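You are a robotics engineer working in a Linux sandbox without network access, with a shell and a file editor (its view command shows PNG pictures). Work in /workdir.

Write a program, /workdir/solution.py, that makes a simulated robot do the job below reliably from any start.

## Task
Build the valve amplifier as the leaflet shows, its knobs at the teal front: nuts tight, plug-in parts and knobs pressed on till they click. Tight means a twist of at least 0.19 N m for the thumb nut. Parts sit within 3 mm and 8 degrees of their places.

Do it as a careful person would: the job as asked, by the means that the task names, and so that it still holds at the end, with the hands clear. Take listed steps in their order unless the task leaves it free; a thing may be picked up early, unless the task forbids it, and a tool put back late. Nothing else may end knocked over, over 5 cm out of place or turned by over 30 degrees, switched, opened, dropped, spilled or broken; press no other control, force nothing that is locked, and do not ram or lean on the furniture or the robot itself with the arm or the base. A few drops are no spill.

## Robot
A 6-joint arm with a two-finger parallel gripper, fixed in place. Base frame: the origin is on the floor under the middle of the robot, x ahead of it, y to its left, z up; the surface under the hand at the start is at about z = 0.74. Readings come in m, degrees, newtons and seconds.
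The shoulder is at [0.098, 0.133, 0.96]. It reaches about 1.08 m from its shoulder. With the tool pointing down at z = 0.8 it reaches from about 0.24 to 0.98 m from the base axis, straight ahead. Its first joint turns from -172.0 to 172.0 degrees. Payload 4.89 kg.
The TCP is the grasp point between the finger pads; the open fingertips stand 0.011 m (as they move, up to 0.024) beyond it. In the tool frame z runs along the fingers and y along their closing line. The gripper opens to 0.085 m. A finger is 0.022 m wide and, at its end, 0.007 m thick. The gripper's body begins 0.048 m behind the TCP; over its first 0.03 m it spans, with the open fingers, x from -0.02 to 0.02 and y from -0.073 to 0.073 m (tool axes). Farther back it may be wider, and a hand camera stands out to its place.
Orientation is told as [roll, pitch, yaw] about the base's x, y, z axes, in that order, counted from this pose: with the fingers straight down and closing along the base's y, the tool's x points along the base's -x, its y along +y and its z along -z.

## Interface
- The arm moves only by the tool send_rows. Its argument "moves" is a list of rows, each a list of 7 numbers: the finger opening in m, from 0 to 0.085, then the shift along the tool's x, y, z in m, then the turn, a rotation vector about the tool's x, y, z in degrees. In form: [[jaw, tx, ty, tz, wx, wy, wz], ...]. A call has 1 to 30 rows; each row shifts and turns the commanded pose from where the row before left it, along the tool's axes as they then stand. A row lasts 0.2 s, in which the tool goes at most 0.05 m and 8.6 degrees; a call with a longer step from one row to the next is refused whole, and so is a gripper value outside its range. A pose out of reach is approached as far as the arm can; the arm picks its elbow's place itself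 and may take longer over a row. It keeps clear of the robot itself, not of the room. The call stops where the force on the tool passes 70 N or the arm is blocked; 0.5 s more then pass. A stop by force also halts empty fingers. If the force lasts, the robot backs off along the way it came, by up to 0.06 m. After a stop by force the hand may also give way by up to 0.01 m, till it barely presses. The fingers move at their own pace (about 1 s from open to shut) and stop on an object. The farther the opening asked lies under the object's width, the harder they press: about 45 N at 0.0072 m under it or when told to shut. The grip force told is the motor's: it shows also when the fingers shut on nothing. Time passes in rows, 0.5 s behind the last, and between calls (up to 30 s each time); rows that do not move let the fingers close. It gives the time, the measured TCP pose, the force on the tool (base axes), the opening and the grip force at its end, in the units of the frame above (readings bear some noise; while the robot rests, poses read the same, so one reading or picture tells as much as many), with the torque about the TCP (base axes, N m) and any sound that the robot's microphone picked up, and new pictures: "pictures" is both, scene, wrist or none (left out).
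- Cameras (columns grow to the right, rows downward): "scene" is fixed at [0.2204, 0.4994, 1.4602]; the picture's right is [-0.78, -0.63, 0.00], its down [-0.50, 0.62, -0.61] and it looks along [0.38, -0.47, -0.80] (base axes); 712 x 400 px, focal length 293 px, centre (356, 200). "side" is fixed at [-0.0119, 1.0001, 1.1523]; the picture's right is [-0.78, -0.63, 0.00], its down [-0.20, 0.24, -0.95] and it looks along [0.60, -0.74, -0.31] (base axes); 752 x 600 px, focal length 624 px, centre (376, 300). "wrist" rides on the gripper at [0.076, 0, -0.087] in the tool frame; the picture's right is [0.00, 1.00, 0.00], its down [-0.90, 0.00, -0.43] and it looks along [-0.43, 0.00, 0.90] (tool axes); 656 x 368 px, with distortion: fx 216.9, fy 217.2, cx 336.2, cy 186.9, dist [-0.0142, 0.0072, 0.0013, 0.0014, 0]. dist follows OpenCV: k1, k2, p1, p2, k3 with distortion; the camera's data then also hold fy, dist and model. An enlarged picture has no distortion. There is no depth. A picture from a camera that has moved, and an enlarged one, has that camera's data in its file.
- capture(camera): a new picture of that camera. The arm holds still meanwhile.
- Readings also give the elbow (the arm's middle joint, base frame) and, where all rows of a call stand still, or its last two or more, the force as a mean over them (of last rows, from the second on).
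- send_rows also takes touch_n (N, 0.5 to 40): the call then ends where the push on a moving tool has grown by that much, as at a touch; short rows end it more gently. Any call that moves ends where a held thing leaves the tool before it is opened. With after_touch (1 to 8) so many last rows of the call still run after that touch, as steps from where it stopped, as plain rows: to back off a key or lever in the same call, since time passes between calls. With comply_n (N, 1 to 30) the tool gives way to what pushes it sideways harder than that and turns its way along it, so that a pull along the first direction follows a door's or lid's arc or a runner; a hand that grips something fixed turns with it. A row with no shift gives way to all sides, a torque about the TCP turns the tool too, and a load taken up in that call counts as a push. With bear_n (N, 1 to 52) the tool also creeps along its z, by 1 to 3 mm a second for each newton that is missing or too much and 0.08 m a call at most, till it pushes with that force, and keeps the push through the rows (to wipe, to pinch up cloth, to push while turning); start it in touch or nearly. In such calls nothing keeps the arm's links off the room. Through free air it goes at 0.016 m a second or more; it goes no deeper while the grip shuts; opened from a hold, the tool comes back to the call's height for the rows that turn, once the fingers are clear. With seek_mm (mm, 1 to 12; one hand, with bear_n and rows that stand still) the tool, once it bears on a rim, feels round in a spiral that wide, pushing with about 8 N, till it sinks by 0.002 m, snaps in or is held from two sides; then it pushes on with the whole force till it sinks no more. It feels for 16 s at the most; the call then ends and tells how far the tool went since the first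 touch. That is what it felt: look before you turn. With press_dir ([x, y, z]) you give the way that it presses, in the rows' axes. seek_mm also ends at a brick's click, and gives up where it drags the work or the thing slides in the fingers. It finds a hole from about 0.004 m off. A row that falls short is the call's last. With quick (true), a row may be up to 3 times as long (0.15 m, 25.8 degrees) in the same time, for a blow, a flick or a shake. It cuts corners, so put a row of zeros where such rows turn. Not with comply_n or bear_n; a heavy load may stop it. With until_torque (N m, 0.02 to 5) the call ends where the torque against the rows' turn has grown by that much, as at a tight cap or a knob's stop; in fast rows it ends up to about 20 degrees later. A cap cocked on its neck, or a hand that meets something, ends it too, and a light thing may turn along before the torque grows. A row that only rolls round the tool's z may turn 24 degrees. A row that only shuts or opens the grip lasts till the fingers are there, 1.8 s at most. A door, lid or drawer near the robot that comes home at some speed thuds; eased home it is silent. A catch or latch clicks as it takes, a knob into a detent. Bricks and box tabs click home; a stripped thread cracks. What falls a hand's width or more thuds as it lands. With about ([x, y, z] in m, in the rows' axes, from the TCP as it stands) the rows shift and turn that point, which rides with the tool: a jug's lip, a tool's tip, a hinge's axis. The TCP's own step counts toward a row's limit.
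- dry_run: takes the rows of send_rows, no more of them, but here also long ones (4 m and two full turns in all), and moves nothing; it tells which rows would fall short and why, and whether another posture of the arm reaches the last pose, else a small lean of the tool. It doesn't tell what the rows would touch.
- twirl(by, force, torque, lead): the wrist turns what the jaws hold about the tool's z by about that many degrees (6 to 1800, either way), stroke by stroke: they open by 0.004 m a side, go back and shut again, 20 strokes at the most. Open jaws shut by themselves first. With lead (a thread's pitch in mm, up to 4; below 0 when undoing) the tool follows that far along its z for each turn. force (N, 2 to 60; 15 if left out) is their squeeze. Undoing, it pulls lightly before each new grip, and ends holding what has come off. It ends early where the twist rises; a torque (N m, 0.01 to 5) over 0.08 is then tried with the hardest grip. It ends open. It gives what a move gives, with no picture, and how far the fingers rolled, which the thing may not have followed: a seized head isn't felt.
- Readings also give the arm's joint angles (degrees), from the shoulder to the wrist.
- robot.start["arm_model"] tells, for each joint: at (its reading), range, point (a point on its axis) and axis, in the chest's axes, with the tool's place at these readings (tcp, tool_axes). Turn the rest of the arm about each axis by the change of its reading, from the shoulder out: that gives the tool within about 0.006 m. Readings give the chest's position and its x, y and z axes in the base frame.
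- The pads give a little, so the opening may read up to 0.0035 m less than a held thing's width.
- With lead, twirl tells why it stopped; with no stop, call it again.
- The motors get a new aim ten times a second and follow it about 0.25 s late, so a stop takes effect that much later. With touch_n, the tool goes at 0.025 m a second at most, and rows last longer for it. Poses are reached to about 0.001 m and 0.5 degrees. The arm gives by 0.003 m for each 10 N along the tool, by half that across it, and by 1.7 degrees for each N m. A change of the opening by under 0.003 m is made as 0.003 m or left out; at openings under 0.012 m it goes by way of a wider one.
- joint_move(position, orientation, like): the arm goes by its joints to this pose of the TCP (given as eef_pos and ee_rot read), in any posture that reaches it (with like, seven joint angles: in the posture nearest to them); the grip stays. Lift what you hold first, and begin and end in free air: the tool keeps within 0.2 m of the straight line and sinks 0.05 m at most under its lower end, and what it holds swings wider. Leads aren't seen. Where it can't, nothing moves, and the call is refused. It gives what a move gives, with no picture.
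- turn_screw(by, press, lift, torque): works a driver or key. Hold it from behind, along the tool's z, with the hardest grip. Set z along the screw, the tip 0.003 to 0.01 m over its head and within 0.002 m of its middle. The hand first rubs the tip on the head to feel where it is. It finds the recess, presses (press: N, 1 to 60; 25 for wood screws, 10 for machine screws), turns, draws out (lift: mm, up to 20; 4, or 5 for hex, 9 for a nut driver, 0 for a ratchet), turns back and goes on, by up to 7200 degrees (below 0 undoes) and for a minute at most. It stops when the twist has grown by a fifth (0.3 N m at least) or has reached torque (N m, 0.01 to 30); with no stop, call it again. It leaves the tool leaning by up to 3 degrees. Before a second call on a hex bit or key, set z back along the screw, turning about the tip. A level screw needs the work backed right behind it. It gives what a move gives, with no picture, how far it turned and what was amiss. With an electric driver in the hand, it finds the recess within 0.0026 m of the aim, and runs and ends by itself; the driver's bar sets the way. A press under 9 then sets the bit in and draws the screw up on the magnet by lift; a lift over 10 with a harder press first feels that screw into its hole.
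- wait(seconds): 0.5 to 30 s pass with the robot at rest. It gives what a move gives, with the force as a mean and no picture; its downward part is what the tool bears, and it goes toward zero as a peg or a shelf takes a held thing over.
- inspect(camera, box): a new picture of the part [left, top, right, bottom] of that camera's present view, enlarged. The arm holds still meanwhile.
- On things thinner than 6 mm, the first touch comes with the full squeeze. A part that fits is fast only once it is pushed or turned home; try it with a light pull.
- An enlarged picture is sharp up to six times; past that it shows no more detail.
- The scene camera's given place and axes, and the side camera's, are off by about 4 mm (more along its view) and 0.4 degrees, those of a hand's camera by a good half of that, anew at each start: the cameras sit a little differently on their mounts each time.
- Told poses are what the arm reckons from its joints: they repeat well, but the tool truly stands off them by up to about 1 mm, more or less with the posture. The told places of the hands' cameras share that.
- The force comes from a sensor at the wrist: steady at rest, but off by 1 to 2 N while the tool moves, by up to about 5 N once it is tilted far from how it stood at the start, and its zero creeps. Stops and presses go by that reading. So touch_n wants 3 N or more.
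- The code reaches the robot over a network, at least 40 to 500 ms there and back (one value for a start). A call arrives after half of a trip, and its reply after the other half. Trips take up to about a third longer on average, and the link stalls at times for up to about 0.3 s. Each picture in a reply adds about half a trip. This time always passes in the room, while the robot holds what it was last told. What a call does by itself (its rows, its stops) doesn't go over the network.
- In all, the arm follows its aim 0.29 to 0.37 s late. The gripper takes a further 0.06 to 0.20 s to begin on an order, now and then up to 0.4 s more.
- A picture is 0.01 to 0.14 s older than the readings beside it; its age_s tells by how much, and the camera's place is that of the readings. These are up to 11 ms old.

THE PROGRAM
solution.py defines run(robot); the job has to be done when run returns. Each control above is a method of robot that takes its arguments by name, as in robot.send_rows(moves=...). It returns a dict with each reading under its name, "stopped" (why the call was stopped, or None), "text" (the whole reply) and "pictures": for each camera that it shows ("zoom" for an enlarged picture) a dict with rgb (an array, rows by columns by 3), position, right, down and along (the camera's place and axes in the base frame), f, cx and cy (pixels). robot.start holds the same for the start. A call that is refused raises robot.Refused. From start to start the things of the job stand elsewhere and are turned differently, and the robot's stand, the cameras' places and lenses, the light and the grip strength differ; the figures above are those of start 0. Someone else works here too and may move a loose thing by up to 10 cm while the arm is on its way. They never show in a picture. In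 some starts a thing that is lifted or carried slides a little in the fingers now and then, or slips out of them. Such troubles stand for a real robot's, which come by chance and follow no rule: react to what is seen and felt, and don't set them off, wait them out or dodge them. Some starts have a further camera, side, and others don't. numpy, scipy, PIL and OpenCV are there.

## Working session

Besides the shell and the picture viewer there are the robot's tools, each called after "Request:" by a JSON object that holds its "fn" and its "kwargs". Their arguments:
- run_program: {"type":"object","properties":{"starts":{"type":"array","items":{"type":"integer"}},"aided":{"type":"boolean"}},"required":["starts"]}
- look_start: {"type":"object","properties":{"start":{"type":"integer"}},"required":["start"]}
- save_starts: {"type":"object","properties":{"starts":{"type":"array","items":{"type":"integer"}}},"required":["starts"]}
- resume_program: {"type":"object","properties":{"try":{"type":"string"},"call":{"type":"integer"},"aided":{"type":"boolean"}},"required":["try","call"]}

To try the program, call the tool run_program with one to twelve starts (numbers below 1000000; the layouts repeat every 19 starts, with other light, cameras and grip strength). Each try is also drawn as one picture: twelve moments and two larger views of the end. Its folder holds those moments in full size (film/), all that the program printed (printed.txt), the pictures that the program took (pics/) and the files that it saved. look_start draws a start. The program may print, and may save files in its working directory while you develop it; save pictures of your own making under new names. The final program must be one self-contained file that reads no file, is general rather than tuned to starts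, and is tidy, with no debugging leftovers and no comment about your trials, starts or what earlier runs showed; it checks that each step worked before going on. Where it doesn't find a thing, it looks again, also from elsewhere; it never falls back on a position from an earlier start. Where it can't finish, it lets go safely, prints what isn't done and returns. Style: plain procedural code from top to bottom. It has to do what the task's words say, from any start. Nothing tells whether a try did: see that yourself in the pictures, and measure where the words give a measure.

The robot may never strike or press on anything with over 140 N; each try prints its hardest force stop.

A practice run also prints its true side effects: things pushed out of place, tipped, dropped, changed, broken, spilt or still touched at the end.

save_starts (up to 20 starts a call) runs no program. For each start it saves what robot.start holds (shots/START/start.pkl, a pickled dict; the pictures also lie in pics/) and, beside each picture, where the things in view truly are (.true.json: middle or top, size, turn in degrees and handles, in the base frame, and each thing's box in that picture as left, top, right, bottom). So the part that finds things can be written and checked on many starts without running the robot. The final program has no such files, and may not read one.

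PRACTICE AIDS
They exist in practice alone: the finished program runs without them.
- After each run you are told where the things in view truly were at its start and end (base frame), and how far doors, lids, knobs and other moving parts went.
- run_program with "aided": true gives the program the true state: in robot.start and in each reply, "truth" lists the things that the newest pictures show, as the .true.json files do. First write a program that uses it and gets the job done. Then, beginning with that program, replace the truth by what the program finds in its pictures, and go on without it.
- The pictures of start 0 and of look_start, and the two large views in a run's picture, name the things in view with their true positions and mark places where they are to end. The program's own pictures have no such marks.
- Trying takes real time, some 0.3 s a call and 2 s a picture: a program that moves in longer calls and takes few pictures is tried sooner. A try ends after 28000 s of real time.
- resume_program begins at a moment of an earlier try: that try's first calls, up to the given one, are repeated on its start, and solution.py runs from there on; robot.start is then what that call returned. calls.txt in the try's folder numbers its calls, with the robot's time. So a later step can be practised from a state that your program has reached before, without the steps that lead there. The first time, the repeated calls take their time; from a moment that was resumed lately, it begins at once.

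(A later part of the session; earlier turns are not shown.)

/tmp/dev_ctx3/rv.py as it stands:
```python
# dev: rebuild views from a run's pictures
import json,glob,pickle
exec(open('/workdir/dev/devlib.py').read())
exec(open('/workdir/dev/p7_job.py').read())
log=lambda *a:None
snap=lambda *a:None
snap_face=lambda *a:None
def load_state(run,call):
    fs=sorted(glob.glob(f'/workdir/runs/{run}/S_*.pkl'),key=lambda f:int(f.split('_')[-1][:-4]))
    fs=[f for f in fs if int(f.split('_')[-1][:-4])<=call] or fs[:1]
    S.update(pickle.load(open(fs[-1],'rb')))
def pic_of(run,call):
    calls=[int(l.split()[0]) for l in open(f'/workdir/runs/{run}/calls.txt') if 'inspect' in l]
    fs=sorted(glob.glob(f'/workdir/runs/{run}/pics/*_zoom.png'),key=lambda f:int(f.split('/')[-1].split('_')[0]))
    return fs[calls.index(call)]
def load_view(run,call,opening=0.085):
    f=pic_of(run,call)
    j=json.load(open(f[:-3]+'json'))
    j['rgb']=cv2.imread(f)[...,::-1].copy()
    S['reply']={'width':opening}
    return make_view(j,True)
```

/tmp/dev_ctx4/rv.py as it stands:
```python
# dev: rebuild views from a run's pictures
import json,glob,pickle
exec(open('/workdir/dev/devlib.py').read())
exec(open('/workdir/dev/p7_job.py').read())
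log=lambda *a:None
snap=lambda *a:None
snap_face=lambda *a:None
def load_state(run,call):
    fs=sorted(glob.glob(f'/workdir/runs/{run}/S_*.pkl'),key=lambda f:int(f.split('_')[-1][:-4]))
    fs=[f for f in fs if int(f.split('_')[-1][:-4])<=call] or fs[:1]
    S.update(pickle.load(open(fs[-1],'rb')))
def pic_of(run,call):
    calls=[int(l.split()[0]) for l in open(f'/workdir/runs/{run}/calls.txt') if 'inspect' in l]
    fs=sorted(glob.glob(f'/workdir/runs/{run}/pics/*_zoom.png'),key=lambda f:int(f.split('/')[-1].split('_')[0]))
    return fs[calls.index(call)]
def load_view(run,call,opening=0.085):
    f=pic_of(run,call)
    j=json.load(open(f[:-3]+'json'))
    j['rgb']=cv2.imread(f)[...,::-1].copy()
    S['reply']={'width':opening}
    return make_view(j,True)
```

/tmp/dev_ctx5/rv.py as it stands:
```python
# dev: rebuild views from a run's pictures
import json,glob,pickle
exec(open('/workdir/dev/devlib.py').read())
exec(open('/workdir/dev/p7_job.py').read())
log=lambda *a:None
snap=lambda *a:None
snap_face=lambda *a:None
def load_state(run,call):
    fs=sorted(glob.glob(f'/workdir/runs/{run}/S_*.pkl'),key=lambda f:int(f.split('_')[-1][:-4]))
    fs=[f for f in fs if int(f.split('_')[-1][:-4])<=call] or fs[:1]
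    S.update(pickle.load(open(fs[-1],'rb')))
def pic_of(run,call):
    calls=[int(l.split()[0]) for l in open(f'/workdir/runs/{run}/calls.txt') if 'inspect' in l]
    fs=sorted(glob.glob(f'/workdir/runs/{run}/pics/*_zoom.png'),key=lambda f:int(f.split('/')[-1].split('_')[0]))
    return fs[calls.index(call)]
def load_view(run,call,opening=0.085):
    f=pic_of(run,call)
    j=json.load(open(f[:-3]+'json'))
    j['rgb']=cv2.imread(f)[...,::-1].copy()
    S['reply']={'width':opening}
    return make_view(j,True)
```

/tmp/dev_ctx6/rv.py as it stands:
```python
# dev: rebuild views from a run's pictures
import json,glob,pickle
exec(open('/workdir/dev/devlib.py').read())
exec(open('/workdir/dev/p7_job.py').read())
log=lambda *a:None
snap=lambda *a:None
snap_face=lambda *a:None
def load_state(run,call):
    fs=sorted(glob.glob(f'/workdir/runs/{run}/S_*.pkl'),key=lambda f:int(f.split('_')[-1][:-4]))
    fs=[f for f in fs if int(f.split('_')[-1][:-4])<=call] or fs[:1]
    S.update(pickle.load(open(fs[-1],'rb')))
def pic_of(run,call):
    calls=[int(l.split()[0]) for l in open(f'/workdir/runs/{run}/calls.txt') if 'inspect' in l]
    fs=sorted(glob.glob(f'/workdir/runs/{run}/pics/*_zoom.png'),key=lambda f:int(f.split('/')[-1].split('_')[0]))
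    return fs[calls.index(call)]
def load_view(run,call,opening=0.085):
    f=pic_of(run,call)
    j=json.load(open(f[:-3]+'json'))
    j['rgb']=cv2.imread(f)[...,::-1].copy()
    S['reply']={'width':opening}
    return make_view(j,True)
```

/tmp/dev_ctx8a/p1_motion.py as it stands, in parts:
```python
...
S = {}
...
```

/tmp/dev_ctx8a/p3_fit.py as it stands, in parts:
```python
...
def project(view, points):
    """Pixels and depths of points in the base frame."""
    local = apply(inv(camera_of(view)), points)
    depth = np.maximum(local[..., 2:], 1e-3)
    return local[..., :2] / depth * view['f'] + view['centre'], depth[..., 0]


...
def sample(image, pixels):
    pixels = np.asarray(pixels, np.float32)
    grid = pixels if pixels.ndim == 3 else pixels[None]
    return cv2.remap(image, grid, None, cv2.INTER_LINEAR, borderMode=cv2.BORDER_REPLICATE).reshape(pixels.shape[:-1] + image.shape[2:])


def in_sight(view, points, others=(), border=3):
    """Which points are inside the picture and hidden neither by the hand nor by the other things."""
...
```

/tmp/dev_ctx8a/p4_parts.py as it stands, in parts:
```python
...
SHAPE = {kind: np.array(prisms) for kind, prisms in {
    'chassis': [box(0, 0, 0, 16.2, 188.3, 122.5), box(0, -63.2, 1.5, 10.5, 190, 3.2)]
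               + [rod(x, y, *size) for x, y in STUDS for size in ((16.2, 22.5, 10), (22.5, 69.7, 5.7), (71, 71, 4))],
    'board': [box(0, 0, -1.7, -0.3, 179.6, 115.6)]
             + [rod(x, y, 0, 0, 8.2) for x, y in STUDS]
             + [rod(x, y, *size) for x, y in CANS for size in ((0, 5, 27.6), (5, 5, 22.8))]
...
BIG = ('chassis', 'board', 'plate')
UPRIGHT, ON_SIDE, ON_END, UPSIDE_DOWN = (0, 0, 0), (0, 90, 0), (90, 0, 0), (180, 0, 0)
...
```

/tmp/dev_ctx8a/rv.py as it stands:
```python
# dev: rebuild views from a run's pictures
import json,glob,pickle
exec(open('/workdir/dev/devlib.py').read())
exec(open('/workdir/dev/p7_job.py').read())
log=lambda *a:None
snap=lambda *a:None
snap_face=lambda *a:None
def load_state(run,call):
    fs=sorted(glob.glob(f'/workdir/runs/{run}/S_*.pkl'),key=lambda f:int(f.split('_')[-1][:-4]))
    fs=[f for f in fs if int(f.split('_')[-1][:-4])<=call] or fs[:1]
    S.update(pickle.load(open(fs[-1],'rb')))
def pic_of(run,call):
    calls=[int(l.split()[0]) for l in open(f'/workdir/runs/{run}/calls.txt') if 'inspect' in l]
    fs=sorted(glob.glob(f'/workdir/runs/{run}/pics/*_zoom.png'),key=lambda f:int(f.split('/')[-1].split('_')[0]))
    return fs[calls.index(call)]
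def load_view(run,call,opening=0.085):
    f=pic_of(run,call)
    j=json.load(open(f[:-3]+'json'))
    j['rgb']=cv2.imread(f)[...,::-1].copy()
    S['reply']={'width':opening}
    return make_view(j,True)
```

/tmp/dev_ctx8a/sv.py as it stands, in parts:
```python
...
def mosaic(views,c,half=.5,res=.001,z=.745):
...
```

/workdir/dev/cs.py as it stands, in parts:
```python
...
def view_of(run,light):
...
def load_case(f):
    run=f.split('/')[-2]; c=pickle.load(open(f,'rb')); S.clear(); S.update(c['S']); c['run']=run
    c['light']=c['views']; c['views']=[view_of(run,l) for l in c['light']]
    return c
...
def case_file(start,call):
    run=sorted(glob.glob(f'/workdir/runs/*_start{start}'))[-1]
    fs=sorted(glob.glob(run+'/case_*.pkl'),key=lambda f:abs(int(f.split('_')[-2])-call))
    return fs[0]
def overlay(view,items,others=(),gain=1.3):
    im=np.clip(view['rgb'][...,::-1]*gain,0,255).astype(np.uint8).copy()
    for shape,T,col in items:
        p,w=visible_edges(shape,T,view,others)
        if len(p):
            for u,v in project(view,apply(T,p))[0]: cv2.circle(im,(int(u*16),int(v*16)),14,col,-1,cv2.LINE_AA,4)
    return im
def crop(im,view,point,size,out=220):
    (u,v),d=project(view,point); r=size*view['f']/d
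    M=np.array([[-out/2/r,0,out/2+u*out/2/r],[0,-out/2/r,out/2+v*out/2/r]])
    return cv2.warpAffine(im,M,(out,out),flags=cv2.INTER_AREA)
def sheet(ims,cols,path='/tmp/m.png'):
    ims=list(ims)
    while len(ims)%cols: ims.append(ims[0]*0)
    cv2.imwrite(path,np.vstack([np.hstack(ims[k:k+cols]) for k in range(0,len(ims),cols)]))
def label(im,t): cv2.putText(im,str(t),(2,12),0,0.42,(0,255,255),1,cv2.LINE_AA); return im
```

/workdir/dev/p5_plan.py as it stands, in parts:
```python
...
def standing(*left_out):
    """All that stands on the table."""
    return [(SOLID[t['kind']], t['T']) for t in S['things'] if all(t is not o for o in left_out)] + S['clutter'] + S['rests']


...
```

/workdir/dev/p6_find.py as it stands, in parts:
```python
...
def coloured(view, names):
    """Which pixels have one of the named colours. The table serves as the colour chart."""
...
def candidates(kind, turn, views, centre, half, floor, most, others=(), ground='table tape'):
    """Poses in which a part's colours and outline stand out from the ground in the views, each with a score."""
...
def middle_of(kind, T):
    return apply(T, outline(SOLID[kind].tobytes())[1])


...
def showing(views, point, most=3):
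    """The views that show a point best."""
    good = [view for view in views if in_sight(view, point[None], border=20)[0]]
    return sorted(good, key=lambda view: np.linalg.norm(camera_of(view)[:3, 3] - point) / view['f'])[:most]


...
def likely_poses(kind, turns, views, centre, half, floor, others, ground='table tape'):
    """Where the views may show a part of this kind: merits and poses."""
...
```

View /tmp/m.png

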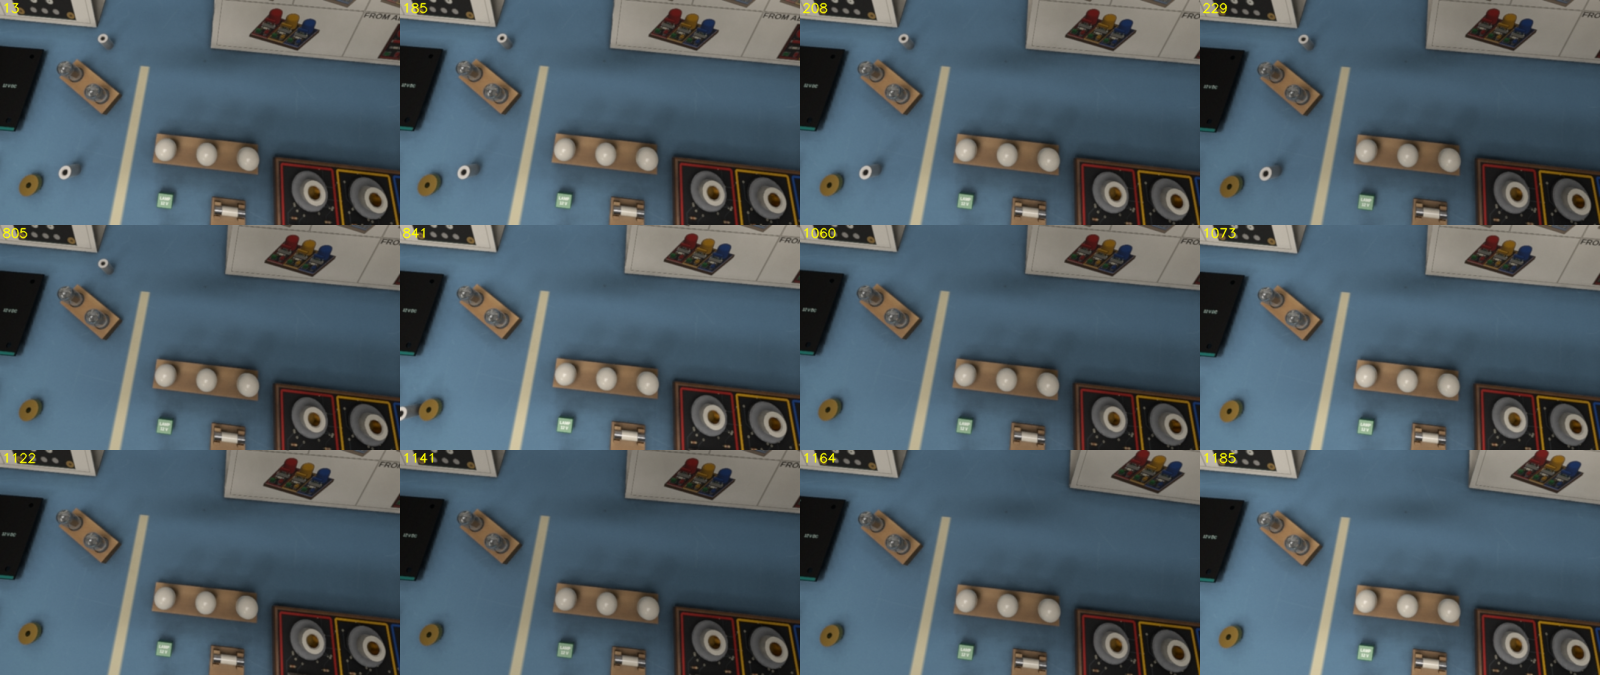

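```bash
cd /workdir; grep -E " c(1[6-9][0-9]|2[0-9][0-9]) " runs/034_start115/log.txt | cut -c1-200 | head -40; grep -E " c11[3-6][0-9] " runs/034_start115/log.txt | cut -c1-200
```

```text
   346 c161 grip capacitor 0.79 0.67 [0.31 -0.0197 -0.20] [-0.16 0.99 -0.0031]
   353 c163 lower 1.30 [0.50 0.30 0.30] True
   354 c164 press 10 {} <-0.6 0.3 1.1|0.2 0.0 -0.1> [-0.50 1.70 10.20] False None
   354 c165    ! send_rows {'heard': 'snap'}
   356 c165 press 36 {} <-1.0 0.1 -7.0|0.3 0.2 -0.1> [-1.80 6.90 28.60] True None
   361 c168 DONE capacitor
   380 c176 confirm transformer 0.27 1 [-0.45 -2.33 0.0000] [-0.99 -0.11 0.0000]
   380 c176 trouble the transformer is not where it was
   412 c193 spots transformer [[0.45 [102.69 -886.44 748.04]] [0.10 [800.69 -794.44 790.04]] [0.08 [830.69 -816.44 748.04]]]
   412 c193 found transformer 0.45 <117.8 -878.3 760.6|48.3 -69.8 -61.6>
   412 c193   truth [-748.93 -262.66 9.04] {'centre': [0.853, -0.615, 0.754], 'size': [0.042, 0.03, 0.028], 'yaw': 137.0, 'tilt': 0, 'foot_top_z': [0.74, 0.768]}
   424 c199 askew 0.15 0.52 <76.9 -878.9 743.9|4.0 -0.2 0.9>
   424 c199 confirm transformer 0.52 1 [-27.20 -2.22 -5.16] [-0.0038 -0.07 1.00]
   424 c199 ink 0.03 27.63 -1.32
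   424 c199 trouble the transformer cannot be gripped where it lies
   461 c216 spots transformer [[0.61 [6.69 -932.44 748.04]] [0.55 [38.69 -898.44 748.04]] [0.38 [90.69 -892.44 748.04]]]
   461 c216 found transformer 0.61 <33.5 -919.0 755.1|-83.7 -37.4 37.9>
   461 c216   truth [-829.96 -294.63 1.24] {'centre': [0.853, -0.615, 0.754], 'size': [0.042, 0.03, 0.028], 'yaw': 137.0, 'tilt': 0, 'foot_top_z': [0.74, 0.768]}
   470 c220 confirm transformer 0.00 0.00 [0.00 0.00 0.00] [0.75 -0.67 -0.0094]
   470 c220 trouble the transformer is not where it was
   501 c237 spots transformer [[0.60 [6.69 -932.44 748.04]] [0.54 [38.69 -898.44 748.04]] [0.39 [92.69 -892.44 748.04]]]
   546 c265 assembly [1.05 0.62 0.60]
   546 c265 found plate 1.31 <481.3 -765.6 756.7|-0.4 0.5 -178.8>
   546 c265   truth [0.38 0.39 0.20] {'centre': [0.481, -0.766, 0.764], 'size': [0.19, 0.124, 0.021], 'yaw': -179.0, 'tilt': 0, 'foot_top_z': [0.754, 0.775]}
   546 c265 found holder 1.21 <297.2 -779.1 740.0|0.0 0.0 149.5>
   546 c265 found sleeve 1.44 <606.2 -672.0 740.0|0.0 0.0 0.0>
   546 c265   truth [-0.80 -0.0137 0.04] {'centre': [0.607, -0.672, 0.757], 'size': [0.015, 0.015, 0.034], 'yaw': 116.0, 'tilt': 0, 'foot_top_z': [0.74, 0.774]}
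   546 c265 found sleeve 1.41 <459.2 -598.3 740.0|0.0 0.0 -0.0>
   546 c265   truth [0.23 -0.34 0.04] {'centre': [0.459, -0.598, 0.757], 'size': [0.015, 0.015, 0.034], 'yaw': 20.0, 'tilt': 0, 'foot_top_z': [0.74, 0.774]}
   546 c265 found relay 1.37 <490.7 -652.8 750.0|66.3 71.1 -66.3>
   546 c265   truth [-0.41 -0.80 0.04] {'centre': [0.492, -0.665, 0.75], 'size': [0.02, 0.027, 0.026], 'yaw': 94.0, 'tilt': 90, 'foot_top_z': [0.74, 0.76]}
   546 c265 found nut 1.34 <418.6 -579.6 740.0|-0.0 0.0 0.0>
   546 c265 found knob 1.31 <695.0 -627.8 740.0|-0.0 0.0 0.0>
   546 c265   truth [0.0179 0.19 0.29] {'centre': [0.695, -0.628, 0.748], 'size': [0.021, 0.021, 0.016], 'yaw': 75.0, 'tilt': 0, 'foot_top_z': [0.74, 0.756]}
   546 c265 found nut 1.30 <413.1 -654.3 740.0|-0.0 0.0 -0.0>
   546 c265 found sleeve 1.30 <290.1 -851.2 740.0|-0.0 0.0 0.0>
   546 c265   truth [0.12 -0.24 0.04] {'centre': [0.29, -0.851, 0.757], 'size': [0.015, 0.015, 0.034], 'yaw': 4.0, 'tilt': 0, 'foot_top_z': [0.74, 0.774]}
   546 c265 found sleeve 1.29 <291.5 -666.0 740.0|0.0 -0.0 0.0>
   546 c265   truth [-0.47 -0.03 0.04] {'centre': [0.292, -0.666, 0.757], 'size': [0.015, 0.015, 0.034], 'yaw': 150.0, 'tilt': 0, 'foot_top_z': [0.74, 0.774]}
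   546 c265 found knob 1.27 <684.0 -501.2 740.0|-0.0 0.0 -0.0>
  2405 c1132 askew 0.28 0.30 <26.1 -928.2 747.5|96.5 46.5 -96.5>
  2405 c1132 confirm sleeve 0.28 1 [3.67 -5.93 -0.41] [0.48 0.87 0.07]
  2405 c1132 trouble the sleeve is not where it was
  2437 c1149 spots sleeve [[0.66 [40.69 -896.44 748.04]] [0.47 [94.69 -942.44 748.04]] [0.32 [8.69 -934.44 748.04]]]
  2437 c1149 found sleeve 0.66 <20.9 -886.5 747.5|12.5 88.1 -12.7>
  2437 c1149   truth [-436.74 -363.21 -34.14] {'centre': [0.474, -0.528, 0.782], 'size': [0.015, 0.015, 0.034], 'yaw': -47.0, 'tilt': 0, 'foot_top_z': [0.765, 0.799]}
  2453 c1155 confirm sleeve 0.17 0.11 [2.52 -1.02 -0.0000] [0.99 -0.16 0.02]
  2453 c1155 trouble the sleeve is not where it was
```

```bash
cd /workdir; grep -E "found|kit" runs/034_start115/log.txt | head -22 | cut -c1-120; grep -E " c2(65|[7-9][0-9]) " runs/034_start115/log.txt | grep -A1 transf | cut -c1-200; cat dev/offline.py; cat dev/sv.py; cat dev/chk.py
```

```text
     3 c1 kit 2.01 [0.60 -0.67 0.75]
    49 c25 found plate 1.21 <482.7 -769.8 751.0|-0.1 -0.8 -178.9>
    49 c25 found board 1.20 <784.0 -770.6 750.0|-0.3 0.4 169.7>
    49 c25 found chassis 1.10 <553.3 -476.8 740.0|-0.0 0.0 3.6>
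    49 c25 found holder 0.84 <297.9 -782.4 740.0|0.0 -0.0 149.8>
    49 c25 found valve 1.65 <321.3 -796.0 745.0|0.0 -0.0 149.8>
    49 c25 found valve 1.55 <274.6 -768.8 745.0|0.0 -0.0 149.8>
    49 c25 found sleeve 1.41 <607.7 -672.1 740.0|-0.0 -0.0 0.0>
    49 c25 found nut 1.39 <295.6 -512.3 740.0|-0.0 -0.0 0.0>
    49 c25 found capacitor 1.37 <542.5 -588.1 751.0|-113.9 24.4 113.9>
    49 c25 found relay 1.34 <492.8 -652.7 750.0|67.5 70.4 -67.5>
    49 c25 found sleeve 1.32 <291.6 -851.6 740.0|-0.0 -0.0 -0.0>
    49 c25 found sleeve 1.30 <460.7 -598.4 740.0|-0.0 0.0 -0.0>
    49 c25 found sleeve 1.29 <292.6 -666.4 740.0|-0.0 -0.0 -0.0>
    49 c25 found nut 1.27 <343.9 -644.4 740.0|-0.0 -0.0 0.0>
    49 c25 found knob 1.26 <595.0 -585.5 740.0|-0.0 0.0 0.0>
    49 c25 found knob 1.22 <696.5 -627.2 740.0|0.0 -0.0 -0.0>
    49 c25 found nut 1.22 <414.6 -654.3 740.0|-0.0 -0.0 -0.0>
    49 c25 found capacitor 1.21 <394.0 -496.5 751.0|-40.2 83.3 40.2>
    49 c25 found knob 1.20 <684.9 -500.9 740.0|-0.0 -0.0 -0.0>
    49 c25 found nut 1.18 <420.2 -579.5 740.0|0.0 0.0 0.0>
    49 c25 found regulator 1.15 <815.9 -548.2 748.0|-102.3 40.1 102.3>
   546 c265 found transformer 1.10 <852.1 -615.3 740.0|-0.0 0.0 136.8>
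   546 c265   truth [-0.91 -0.33 0.04] {'centre': [0.853, -0.615, 0.754], 'size': [0.042, 0.03, 0.028], 'yaw': 137.0, 'tilt': 0, 'foot_top_z': [0.74, 0.768]}
   571 c271 confirm transformer 0.84 1 [0.55 0.20 0.0000] [-0.0000 -0.0000 1.00]
   571 c271 ink 0.19 -75.52 2.43
   571 c271 plan transformer False <6.5 -0.0 33.4|-176.4 0.0 35.9> <742.7 -408.4 740.0|0.0 0.0 140.0>
   574 c273 confirm transformer 0.78 1 [0.23 -0.28 -0.0000] [0.0000 -0.0000 1.00]
   580 c276 shut transformer 30.10 30.00 32.80 [1.80 1.90 -0.40]
   580 c277 held 0.87 [0.25 -0.06 -0.30] [-0.19 0.87 0.29]
   582 c278 INJECTED transformer <190.5 59.4 26.4|0.0 0.0 -3.8>
   582 c279    ! send_rows {'stopped': 'the held thing left the tool'}
   586 c280 trouble the transformer slipped out of the fingers
   616 c297 spots transformer [[0.86 [762.69 -484.44 760.04]] [0.32 [508.69 -74.44 748.04]] [0.29 [752.69 -424.44 844.04]]]
   616 c297 found transformer 0.86 <751.6 -496.4 755.2|35.5 106.2 106.5>
   616 c297   truth [-0.04 -1.13 0.18] {'centre': [0.76, -0.484, 0.755], 'size': [0.042, 0.03, 0.028], 'yaw': 146.0, 'tilt': 90, 'foot_top_z': [0.74, 0.77]}
import sys,glob,pickle,os,time
os.makedirs('/tmp/off',exist_ok=True);os.chdir('/tmp/off')
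exec(open('/workdir/solution.py').read())
np.set_printoptions(precision=3,suppress=True,linewidth=200)
def log(*a): pass
def setup(n):
    d=pickle.load(open(glob.glob(f'/workdir/runs/01[12]_start{n}/data.pkl')[0],'rb'))
    class R: start=d['start']
    S.clear();S.update(robot=R, things=[], clutter=[], rests=[], kind='board', lost={}, refuted=[], held=None, jaw=OPEN, table=0.74, tint=np.array([85.0, 115.0, 140.0]),twist=np.eye(4), certainty=np.diag(np.array([1.5, 1.5, 4, 0.4, 0.4, 0.4]) ** -2.0), looks=1, surveys=0, studied=None,dice=np.random.default_rng(0),doubt=0,cramped=False,misled=0)
    learn_arm(d['start']);note(d['start']);return d
def do_survey(n):
    global move,take_tiles
    d=setup(n);m0=move;k=[0]
    def move(*a,**kw): k[0]+=1;return {'pictures':{'wrist':d['wide'][0]}}
    take_tiles=lambda places:[make_view(p,True) for p in d['tiles']]
    t=t1=time.time();survey();c=S['centre'];move=m0
    tc=np.mean([t['centre'] for t in d['truth'] if t['name'] in('amplifier board','top plate','amplifier chassis')],0)
    L=[T for s,T in S['clutter'] if s is SOLID['leaflet']]
    pl=[t for t in S['things'] if t['kind']=='plate'][0]
    print(n,'kit err',round(np.linalg.norm((c-tc)[:2])*1000),'looks',k[0],'things',len(S['things']),'leaf',[np.round(apply(inv(yawed(T[:3,3],heading(T[:3,0]))),pl['T'][:3,3])*1000) for T in L],'t',round(t1-t),round(time.time()-t1))
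    print('   ',[(t['kind'][:3],squared_up(t['T']),round(min(np.linalg.norm(middle_of(t['kind'],t['T'])-u['centre']) for u in d['truth'])*1000,1)) for t in S['things'] if t['kind'] in BLOCKS])
    pickle.dump({k:S[k] for k in ('things','clutter','rests','bare','twist','centre')},open(f'/tmp/sv{n}.pkl','wb'))
rt=lambda a,b: route(a,b) or detour(a,b)
def do_plan(n,turn=0):
    setup(n);S.update(pickle.load(open(f'/tmp/sv{n}.pkl','rb')));S['aim']=hand_pose(S['centre']*(.7,.7,0)+(0,0,1.05),heading(S['centre']))
    ch=loose('chassis')[0];ch['seat']=np.eye(4);S['chassis']=ch['T'];out=[];t0=time.time();tr=0
    for t in S['things']:
        if t['kind'] in('relay','capacitor','regulator'): t['T']=yawed(middle_of(t['kind'],t['T']),turn)@pose(-middle_of(t['kind'],t['T']))@t['T'] if turn%180==0 or t['kind']=='relay' else t['T']
    for kind,*p in STEPS:
        seat=pose(np.array(p)*MM);s=kind[:3]
        for i in range(5):
            th=loose(kind)[0]
            try: G,w,goal,direct=next_move(th,S['chassis']@seat)
            except TypeError as e: s+='!!';break
            lean=np.degrees(np.arccos(np.clip(-(th['T']@G)[2,2],-1,1)));fr=room(th['T']@G,w+.014,standing(th))*1000;fg=room(goal@G,w+.004,standing(th))*1000
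            if lean>5 or not direct or min(fr,fg)<3: s+=f"({lean:.0f},{fr:.0f},{fg:.0f})"
            t1=time.time()
            if rt(S['aim'],raised(th['T']@G,.06)) is None: s+='?a'
            S.update(held=th,grip=inv(G),width=w)
            if rt(raised(th['T']@G,.04),raised(goal@G,FITS[kind][0]*MM if direct else .025)) is None: s+='?b'
            tr+=time.time()-t1
            S['held']=None;th['T']=goal;S['aim']=S['tool']=raised(goal@G,.06)
            if direct: th['seat']=inv(S['chassis'])@goal;break
        if len(s)>3: out.append(s)
    print(n,f't{time.time()-t0:.0f}/{tr:.0f}',' '.join(out),flush=True)
if __name__=='__main__':
    for n in range(int(sys.argv[2]),19,2):
        do_survey(n) if sys.argv[1]=='s' else do_plan(n,int(sys.argv[3]))
exec(open('/workdir/dev/devlib.py').read())
import glob
def load_sv(n):
    d=pickle.load(open(glob.glob(f'/workdir/runs/01[12]_start{n}/data.pkl')[0],'rb'))
    S.clear(); learn_arm(d['start']); note(d['start']); S['twist']=np.eye(4); S['jaw']=OPEN
    d['views']=[make_view(p,True) for p in d['tiles']]
    d['wides']=[make_view(p,True) for p in d['wide']]
    return d
def mosaic(views,c,half=.5,res=.001,z=.745):
    xs=np.arange(-half,half,res)
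    g=np.stack([c[0]-xs[:,None]+0*xs,c[1]-xs[None]+0*xs[:,None],np.full((len(xs),len(xs)),z)],-1)
    best=np.full(g.shape[:2],1e9);im=np.zeros(g.shape,np.uint8)
    for v in views:
        uv,dep=project(v,g);h,w=v['rgb'].shape[:2]
        ok=(uv>0).all(-1)&(uv<(w-1,h-1)).all(-1)
        d=np.where(ok,np.linalg.norm((g-camera_of(v)[:3,3])[...,:2],axis=-1),1e9)
        m=d<best;im[m]=sample(v['rgb'],uv)[m];best[m]=d[m]
    return im
import pickle,glob
exec(open('/workdir/dev/rv.py').read())
for n in range(19):
    d=pickle.load(open(glob.glob(f'/workdir/runs/01[12]_start{n}/data.pkl')[0],'rb')); s=pickle.load(open(f'/tmp/sv{n}.pkl','rb'))
    bad=[]
    for u in d['truth']:
        c=[t for t in s['things'] if t['kind'] in u['name']]
        e=min(np.linalg.norm((middle_of(t['kind'],t['T'])-u['centre'])[:2]) for t in c)*1000
        if e>5: bad.append((u['name'],round(e)))
    odd=[(t['kind'],round(np.linalg.norm(t['T'][:3,3]-s['centre']),2),t['known']) for t in s['things'] if t['kind'] in('nut','knob','sleeve','valve') and (not upright(t['T']) or np.linalg.norm(t['T'][:3,3]-s['centre'])>0.48 or not t['known'])]
    if bad or odd: print(n,bad,odd,len(s['clutter']))
```

```bash
cd /workdir; grep -E " c25 " runs/034_start115/log.txt | tail -3 | cut -c1-150; cat > /tmp/t1.py <<'E'
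exec(open('/workdir/dev/cs.py').read())
exec(open('/workdir/dev/sv.py').read().split('def mosaic')[1].join(['def mosaic','']))
run='034_start115'
load_state(run,64)
views=[view_of(run,l) for l in S['tiles']]
im=mosaic(views,S['centre'],0.6,0.0012)[...,::-1].copy()
for t in S['things']:
    p=(S['centre'][:2]-middle_of(t['kind'],t['T'])[:2]+0.6)/0.0012
    cv2.putText(im,t['kind'][:3],(int(p[1]),int(p[0])),0,0.4,(0,255,255),1)
cv2.imwrite('/tmp/m.png',np.clip(im*1.2,0,255))
print([ (in_sight(v,np.array([[.853,-.615,.765]]),border=3)[0], project(v,np.array([.853,-.615,.765]))[0]) for v in views], views[0]['rgb'].shape)
S['things']=[t for t in S['things'] if t['kind']!='transformer']
for turn in (UPRIGHT,ON_SIDE):
  for m,k,T in likely_poses('transformer',[turn],views,S['centre'],0.6,0,standing()): print(turn,round(m,2),T[:3,3])
E
python3 /tmp/t1.py
```

```text
    49 c25 found nut 1.18 <420.2 -579.5 740.0|0.0 0.0 0.0>
    49 c25 found regulator 1.15 <815.9 -548.2 748.0|-102.3 40.1 102.3>
    49 c25 found transformer 0.80 <93.4 -874.4 755.0|69.4 69.1 69.1>
[(np.False_, array([493.775, 625.285])), (np.False_, array([-54.514, 573.391])), (np.False_, array([-111.199,  459.484])), (np.False_, array([319.301, 545.36 ])), (np.False_, array([736.729, 472.007])), (np.False_, array([1246.247,   97.681])), (np.False_, array([749.078, 343.577])), (np.False_, array([374.081, 417.029])), (np.False_, array([ 17.039, 375.435])), (np.True_, array([266.884, 219.132])), (np.True_, array([575.548, 193.9  ])), (np.False_, array([997.933,  53.761]))] (373, 656, 3)
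(0, 0, 0) 0.4 [ 0.225 -0.591  0.74 ]
(0, 0, 0) 0.35 [ 0.224 -0.499  0.74 ]
(0, 0, 0) 0.33 [ 0.224 -0.424  0.74 ]
(0, 0, 0) 0.32 [ 0.224 -0.45   0.74 ]
(0, 0, 0) 0.32 [ 0.226 -0.545  0.74 ]
(0, 0, 0) 0.32 [ 0.224 -0.408  0.74 ]
(0, 0, 0) 0.3 [ 0.225 -0.46   0.74 ]
(0, 90, 0) 0.45 [ 0.206 -0.539  0.761]
(0, 90, 0) 0.45 [ 0.206 -0.557  0.761]
(0, 90, 0) 0.44 [ 0.206 -0.558  0.761]
(0, 90, 0) 0.43 [ 0.249 -0.559  0.761]
(0, 90, 0) 0.42 [ 0.249 -0.558  0.761]
(0, 90, 0) 0.32 [ 0.219 -0.613  0.761]
(0, 90, 0) 0.29 [ 0.227 -0.575  0.761][ WARN:0@2.260] global loadsave.cpp:1063 imwrite_ Unsupported depth image for selected encoder is fallbacked to CV_8U.
```

View /tmp/m.png

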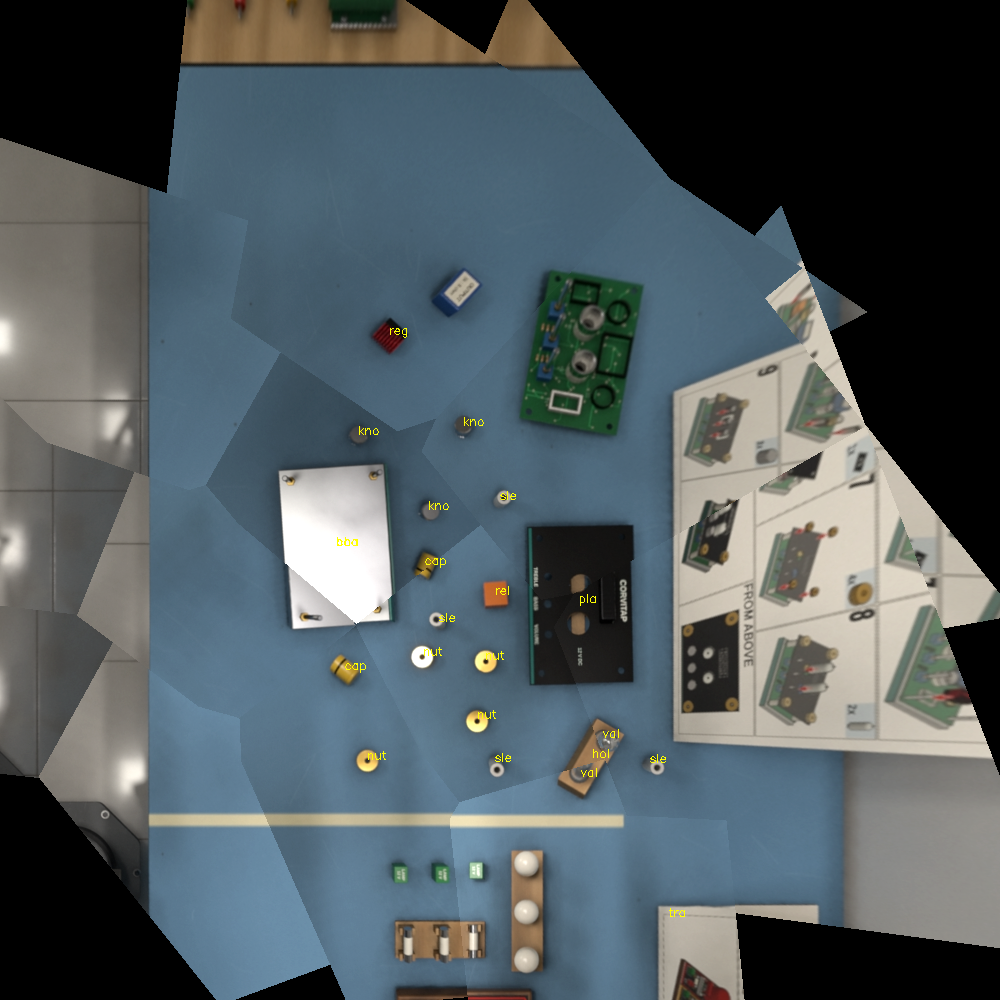

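```bash
cd /workdir; cat > /tmp/t1.py <<'E'
exec(open('/workdir/dev/cs.py').read())
run='034_start115'
load_state(run,64)
views=[view_of(run,l) for l in S['tiles']]
S['things']=[t for t in S['tiles'][0]['stock'] if t['kind'] in (*BIG,'holder')]; S['clutter']=S['clutter'][:1]
for turn in (UPRIGHT,ON_SIDE):
  print(turn,[(round(m,2),T[:2,3].round(3).tolist()) for m,T in candidates('transformer',turn,views,S['centre'],0.6,S['table'],14,standing())])
  for m,k,T in likely_poses('transformer',[turn],views,S['centre'],0.6,0,standing()): print(turn,round(m,2),T[:3,3])
p=np.array([.853,-.615,.768])
ims=[]
for v in showing(views,p):
    ims.append(crop(v['rgb'][...,::-1].copy(),v,p,0.04))
    for n in ('navy','paper','metal','table','tape'):
        ims.append(label(crop(np.uint8(np.dstack([coloured(v,n)]*3)*200),v,p,0.04),n))
    print(sample(v['hsv'],project(v,p[None])[0]))
sheet(ims,6)
E
python3 /tmp/t1.py
```

```text
(0, 0, 0) [(np.float32(0.56), [0.849, -0.62]), (np.float32(0.54), [0.107, -0.874]), (np.float32(0.47), [0.055, -0.712]), (np.float32(0.44), [0.225, -0.59]), (np.float32(0.43), [0.225, -0.46]), (np.float32(0.43), [0.225, -0.424]), (np.float32(0.43), [0.225, -0.45]), (np.float32(0.43), [0.227, -0.546]), (np.float32(0.43), [0.225, -0.408]), (np.float32(0.43), [0.225, -0.498]), (np.float32(0.43), [0.225, -0.48]), (np.float32(0.43), [0.225, -0.382]), (np.float32(0.43), [0.227, -0.57]), (np.float32(0.43), [0.225, -0.354])]
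(0, 0, 0) 0.8 [ 0.092 -0.874  0.755]
(0, 0, 0) 0.74 [ 0.849 -0.621  0.74 ]
(0, 0, 0) 0.46 [ 0.055 -0.71   0.74 ]
(0, 0, 0) 0.4 [ 0.225 -0.591  0.74 ]
(0, 0, 0) 0.33 [ 0.224 -0.424  0.74 ]
(0, 0, 0) 0.32 [ 0.224 -0.45   0.74 ]
(0, 0, 0) 0.3 [ 0.225 -0.46   0.74 ]
(0, 90, 0) [(np.float32(0.62), [0.071, -0.716]), (np.float32(0.57), [0.167, -0.72]), (np.float32(0.55), [0.095, -0.862]), (np.float32(0.51), [0.123, -0.716]), (np.float32(0.5), [0.119, -1.01]), (np.float32(0.49), [0.837, -0.62]), (np.float32(0.48), [0.669, -0.492]), (np.float32(0.48), [0.239, -0.607]), (np.float32(0.47), [0.209, -0.56]), (np.float32(0.47), [0.211, -0.56]), (np.float32(0.47), [0.213, -0.56]), (np.float32(0.47), [0.215, -0.56]), (np.float32(0.47), [0.217, -0.56]), (np.float32(0.47), [0.209, -0.542])]
(0, 90, 0) 0.88 [ 0.857 -0.601  0.761]
(0, 90, 0) 0.75 [ 0.092 -0.863  0.761]
(0, 90, 0) 0.72 [ 0.168 -0.695  0.761]
(0, 90, 0) 0.67 [ 0.05  -0.696  0.761]
(0, 90, 0) 0.61 [ 0.101 -0.698  0.761]
(0, 90, 0) 0.28 [ 0.131 -1.026  0.761]
(0, 90, 0) 0.24 [ 0.684 -0.479  0.761]
[[42.097  0.136  1.529]]
[[37.424  0.157  1.549]]
```

View /tmp/m.png

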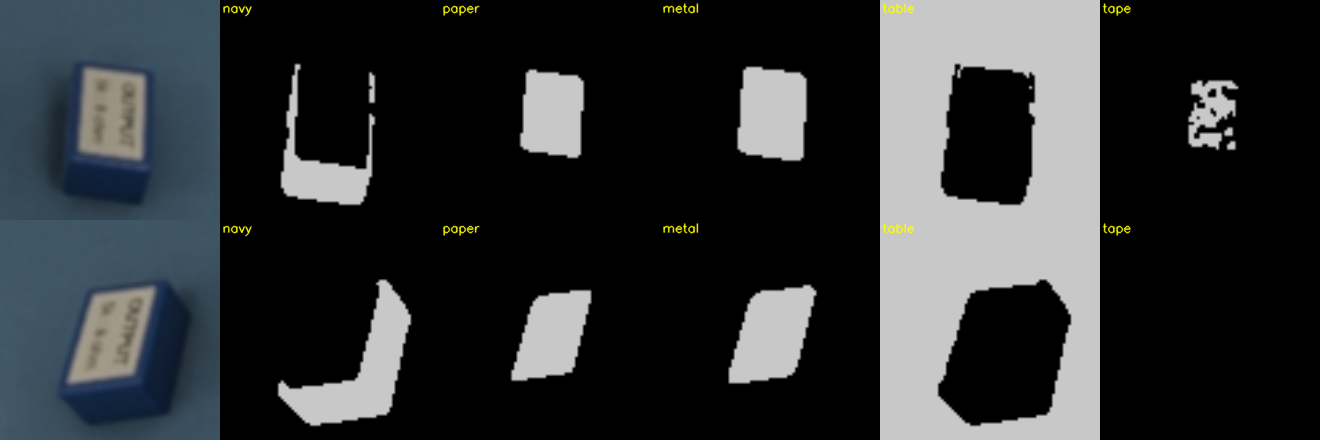

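```bash
cd /workdir; show(){ echo "== $1"; n=$(grep -n DONE runs/034_start$1/log.txt | tail -1 | cut -d: -f1); tail -n +$((n+1)) runs/034_start$1/log.txt | grep -vE " (held|shut|deck|grip|ink|assembly|relay face) |found (plate|holder|nut|knob|sleeve|valve|capacitor) [1]\.[0-9]" | grep -v "truth \[-\?[0-9]\.[0-9]* -\?[0-9]\.[0-9]* .*'tilt': 0" | cut -c8-175 | head -$2; }; show 114 34; show 118 30
```

```text
== 114
c309 confirm relay 0.88 1 [1.65 -0.14 0.0000] [0.08 1.00 0.0000]
c311 plan relay False <-18.1 0.0 24.9|159.7 0.0 83.1> <391.8 468.2 740.3|-0.0 -0.0 -120.0>
c313 confirm relay 0.83 1 [0.07 0.13 -0.0000] [-0.08 -1.00 0.0000]
c320 lower 0.38 [0.20 -0.20 2.20] True
c324 confirm relay 0.95 1 [-0.20 -0.91 0.0000] [-0.0000 -0.0000 1.00]
c324 plan relay True <0.0 0.0 36.9|0.0 180.0 0.0> <581.7 308.5 765.3|-0.0 0.0 89.9>
c326 confirm relay 0.80 1 [0.04 0.09 0.0000] [0.0000 -0.0000 1.00]
c331 INJECTED relay <-64.9 -9.2 77.5|0.0 -0.0 -89.9>
c333 trouble the relay slipped out of the fingers
c350 spots relay [[0.82 [569.78 324.20 784.34]] [0.28 [743.78 572.20 844.34]] [0.23 [785.78 552.20 838.34]]]
c350 found relay 0.82 <581.0 320.4 786.6|-96.9 -51.9 60.7>
c350   truth [1.01 -1.57 -0.13] {'centre': [0.568, 0.326, 0.784], 'size': [0.02, 0.027, 0.026], 'yaw': 70.0, 'tilt': 16, 'foot_top_z': [0.767, 0.8]}
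c356 confirm relay 0.79 1 [-0.78 0.20 0.45] [0.0033 0.29 0.96]
c356 trouble the relay cannot be gripped where it lies
c373 spots relay [[0.58 [569.78 324.20 784.34]] [0.23 [785.78 552.20 838.34]] [0.22 [799.78 636.20 748.34]]]
c373 found relay 0.58 <557.1 328.3 780.4|-62.7 67.0 -100.6>
c373   truth [1.13 -1.67 -0.73] {'centre': [0.568, 0.326, 0.784], 'size': [0.02, 0.027, 0.026], 'yaw': 70.0, 'tilt': 16, 'foot_top_z': [0.767, 0.8]}
c379 askew 0.71 0.73 <568.3 328.5 796.1|135.9 96.4 -12.1>
c379 confirm relay 0.71 1 [-0.68 0.64 0.26] [0.0120 -0.27 -0.96]
c383 trouble the relay cannot be gripped where it lies
c400 spots relay [[0.40 [569.78 324.20 784.34]] [0.24 [745.78 556.20 844.34]] [0.22 [785.78 550.20 838.34]]]
c426   truth [-57.09 -37.84 0.59] {'centre': [0.665, 0.543, 0.748], 'size': [0.021, 0.021, 0.016], 'yaw': -57.0, 'tilt': 0, 'foot_top_z': [0.74, 0.756]}
c426 trouble no relay is to be seen
c455   truth [-56.96 -37.28 0.59] {'centre': [0.665, 0.543, 0.748], 'size': [0.021, 0.021, 0.016], 'yaw': -57.0, 'tilt': 0, 'foot_top_z': [0.74, 0.756]}
c455 trouble no relay is to be seen
c482   truth [-56.57 -37.84 0.59] {'centre': [0.665, 0.543, 0.748], 'size': [0.021, 0.021, 0.016], 'yaw': -57.0, 'tilt': 0, 'foot_top_z': [0.74, 0.756]}
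c482 trouble no relay is to be seen
c509   truth [-56.91 -37.56 0.59] {'centre': [0.665, 0.543, 0.748], 'size': [0.021, 0.021, 0.016], 'yaw': -57.0, 'tilt': 0, 'foot_top_z': [0.74, 0.756]}
c509 trouble no relay is to be seen
c538   truth [-57.05 -37.20 0.59] {'centre': [0.665, 0.543, 0.748], 'size': [0.021, 0.021, 0.016], 'yaw': -57.0, 'tilt': 0, 'foot_top_z': [0.74, 0.756]}
c538 trouble no relay is to be seen
c565   truth [-56.64 -37.90 0.59] {'centre': [0.665, 0.543, 0.748], 'size': [0.021, 0.021, 0.016], 'yaw': -57.0, 'tilt': 0, 'foot_top_z': [0.74, 0.756]}
c565 trouble no relay is to be seen
c592   truth [-56.82 -37.70 0.59] {'centre': [0.665, 0.543, 0.748], 'size': [0.021, 0.021, 0.016], 'yaw': -57.0, 'tilt': 0, 'foot_top_z': [0.74, 0.756]}
== 118
c1030 confirm nut 0.13 0.00 [-6.33 5.88 0.14] [0.05 -0.35 0.94]
c1030 trouble the nut is not where it was
c1047 spots nut [[0.13 [645.39 153.27 748.40]] [0.09 [553.39 587.27 748.40]] [0.09 [457.39 687.27 748.40]]]
c1063 spots nut [[0.19 [429.39 799.27 754.40]] [0.17 [605.39 567.27 748.40]] [0.17 [397.39 763.27 748.40]]]
c1063 found nut 0.19 <433.5 794.6 752.3|-109.8 23.7 117.1>
c1069 confirm nut 0.25 0.00 [2.87 -4.88 -0.49] [-0.93 0.35 0.08]
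c1069 trouble the nut is not where it was
c1086 spots nut [[0.17 [395.39 761.27 748.40]] [0.14 [575.39 597.27 748.40]] [0.13 [605.39 567.27 748.40]]]
c1102 spots nut [[0.17 [601.39 571.27 748.40]] [0.17 [395.39 761.27 748.40]] [0.15 [501.39 731.27 748.40]]]
c1102 found nut 0.17 <600.5 582.6 754.3|110.2 42.7 -96.4>
c1108 confirm nut 0.23 0.00 [1.13 0.06 1.51] [0.73 0.66 0.19]
c1108 trouble the nut is not where it was
c1125 spots nut [[0.22 [647.39 153.27 748.40]] [0.17 [1109.39 797.27 748.40]] [0.13 [499.39 729.27 748.40]]]
c1141 spots nut [[0.17 [1109.39 797.27 748.40]] [0.17 [395.39 761.27 748.40]] [0.15 [501.39 731.27 748.40]]]
c1167   truth [20.89 86.60 0.65] {'centre': [0.313, 0.464, 0.748], 'size': [0.021, 0.021, 0.016], 'yaw': -22.0, 'tilt': 0, 'foot_top_z': [0.74, 0.756]}
c1167 trouble no nut is to be seen
c1194   truth [20.03 86.70 0.65] {'centre': [0.313, 0.464, 0.748], 'size': [0.021, 0.021, 0.016], 'yaw': -22.0, 'tilt': 0, 'foot_top_z': [0.74, 0.756]}
c1194 trouble no nut is to be seen
c1221   truth [21.92 85.96 2.90] {'centre': [0.313, 0.464, 0.748], 'size': [0.021, 0.021, 0.016], 'yaw': -22.0, 'tilt': 0, 'foot_top_z': [0.74, 0.756]}
c1221 trouble no nut is to be seen
c1248   truth [20.73 86.81 0.65] {'centre': [0.313, 0.464, 0.748], 'size': [0.021, 0.021, 0.016], 'yaw': -22.0, 'tilt': 0, 'foot_top_z': [0.74, 0.756]}
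c1248 trouble no nut is to be seen
c1275   truth [20.33 86.52 0.65] {'centre': [0.313, 0.464, 0.748], 'size': [0.021, 0.021, 0.016], 'yaw': -22.0, 'tilt': 0, 'foot_top_z': [0.74, 0.756]}
c1275 trouble no nut is to be seen
c1302   truth [20.69 86.60 0.65] {'centre': [0.313, 0.464, 0.748], 'size': [0.021, 0.021, 0.016], 'yaw': -22.0, 'tilt': 0, 'foot_top_z': [0.74, 0.756]}
c1302 trouble no nut is to be seen
c1329   truth [20.83 86.61 0.65] {'centre': [0.313, 0.464, 0.748], 'size': [0.021, 0.021, 0.016], 'yaw': -22.0, 'tilt': 0, 'foot_top_z': [0.74, 0.756]}
c1329 trouble no nut is to be seen
c1356   truth [20.24 86.65 0.65] {'centre': [0.313, 0.464, 0.748], 'size': [0.021, 0.021, 0.016], 'yaw': -22.0, 'tilt': 0, 'foot_top_z': [0.74, 0.756]}
c1356 trouble no nut is to be seen
```

```bash
cd /workdir; grep -E " c(9[6-9][0-9]|10[0-3][0-9]) " runs/034_start118/log.txt | grep -vE " (held|shut|deck|grip) " | cut -c8-170 | tail -16; cat > /tmp/t2.py <<'E'
exec(open('/workdir/dev/cs.py').read())
import sys
ims=[]
for a in sys.argv[1:]:
    s,c=map(int,a.split(':'))
    f=case_file(s,c); c=load_case(f); print(f)
    th=c['thing']
    if 'T' in th:
        p=middle_of(th['kind'],th['T'])
        for v in c['views'][:3]:
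            ims.append(label(crop(overlay(v,[(SHAPE[th['kind']],th['T'],(0,255,255))],gain=1.4),v,p,0.06 if th['kind'] not in BIG else .16,300),f"{s}:{v['call']}"))
        while len(ims)%3: ims.append(ims[0]*0)
sheet(ims,6)
E
python3 /tmp/t2.py 114:356 118:1030
```

```text
c968 lower 6.01 [0.20 1.20 0.10] True
c972 DONE nut
c978 plan nut True <0.0 0.0 27.6|46.6 -173.9 -0.0> <503.5 371.0 801.4|-0.0 -0.0 10.8>
c980 confirm nut 0.89 1 [-0.52 0.41 0.0000] [-0.0000 -0.0000 1.00]
c991 lower 7.81 [-1.40 1.30 -1.40] True
c995 DONE nut
c1001 plan nut True <0.0 0.0 27.6|46.6 -173.9 -0.0> <470.5 556.7 801.4|-0.0 -0.0 26.2>
c1003 confirm nut 0.90 1 [-0.41 0.15 0.0000] [-0.0000 -0.0000 1.00]
c1014 lower 6.10 [-0.30 1.30 0.20] True
c1018 DONE nut
c1030 confirm nut 0.13 0.00 [-6.33 5.88 0.14] [0.05 -0.35 0.94]
c1030 trouble the nut is not where it was
/workdir/runs/034_start114/case_356_confirm.pkl
/workdir/runs/034_start118/case_1047_spots.pkl
```

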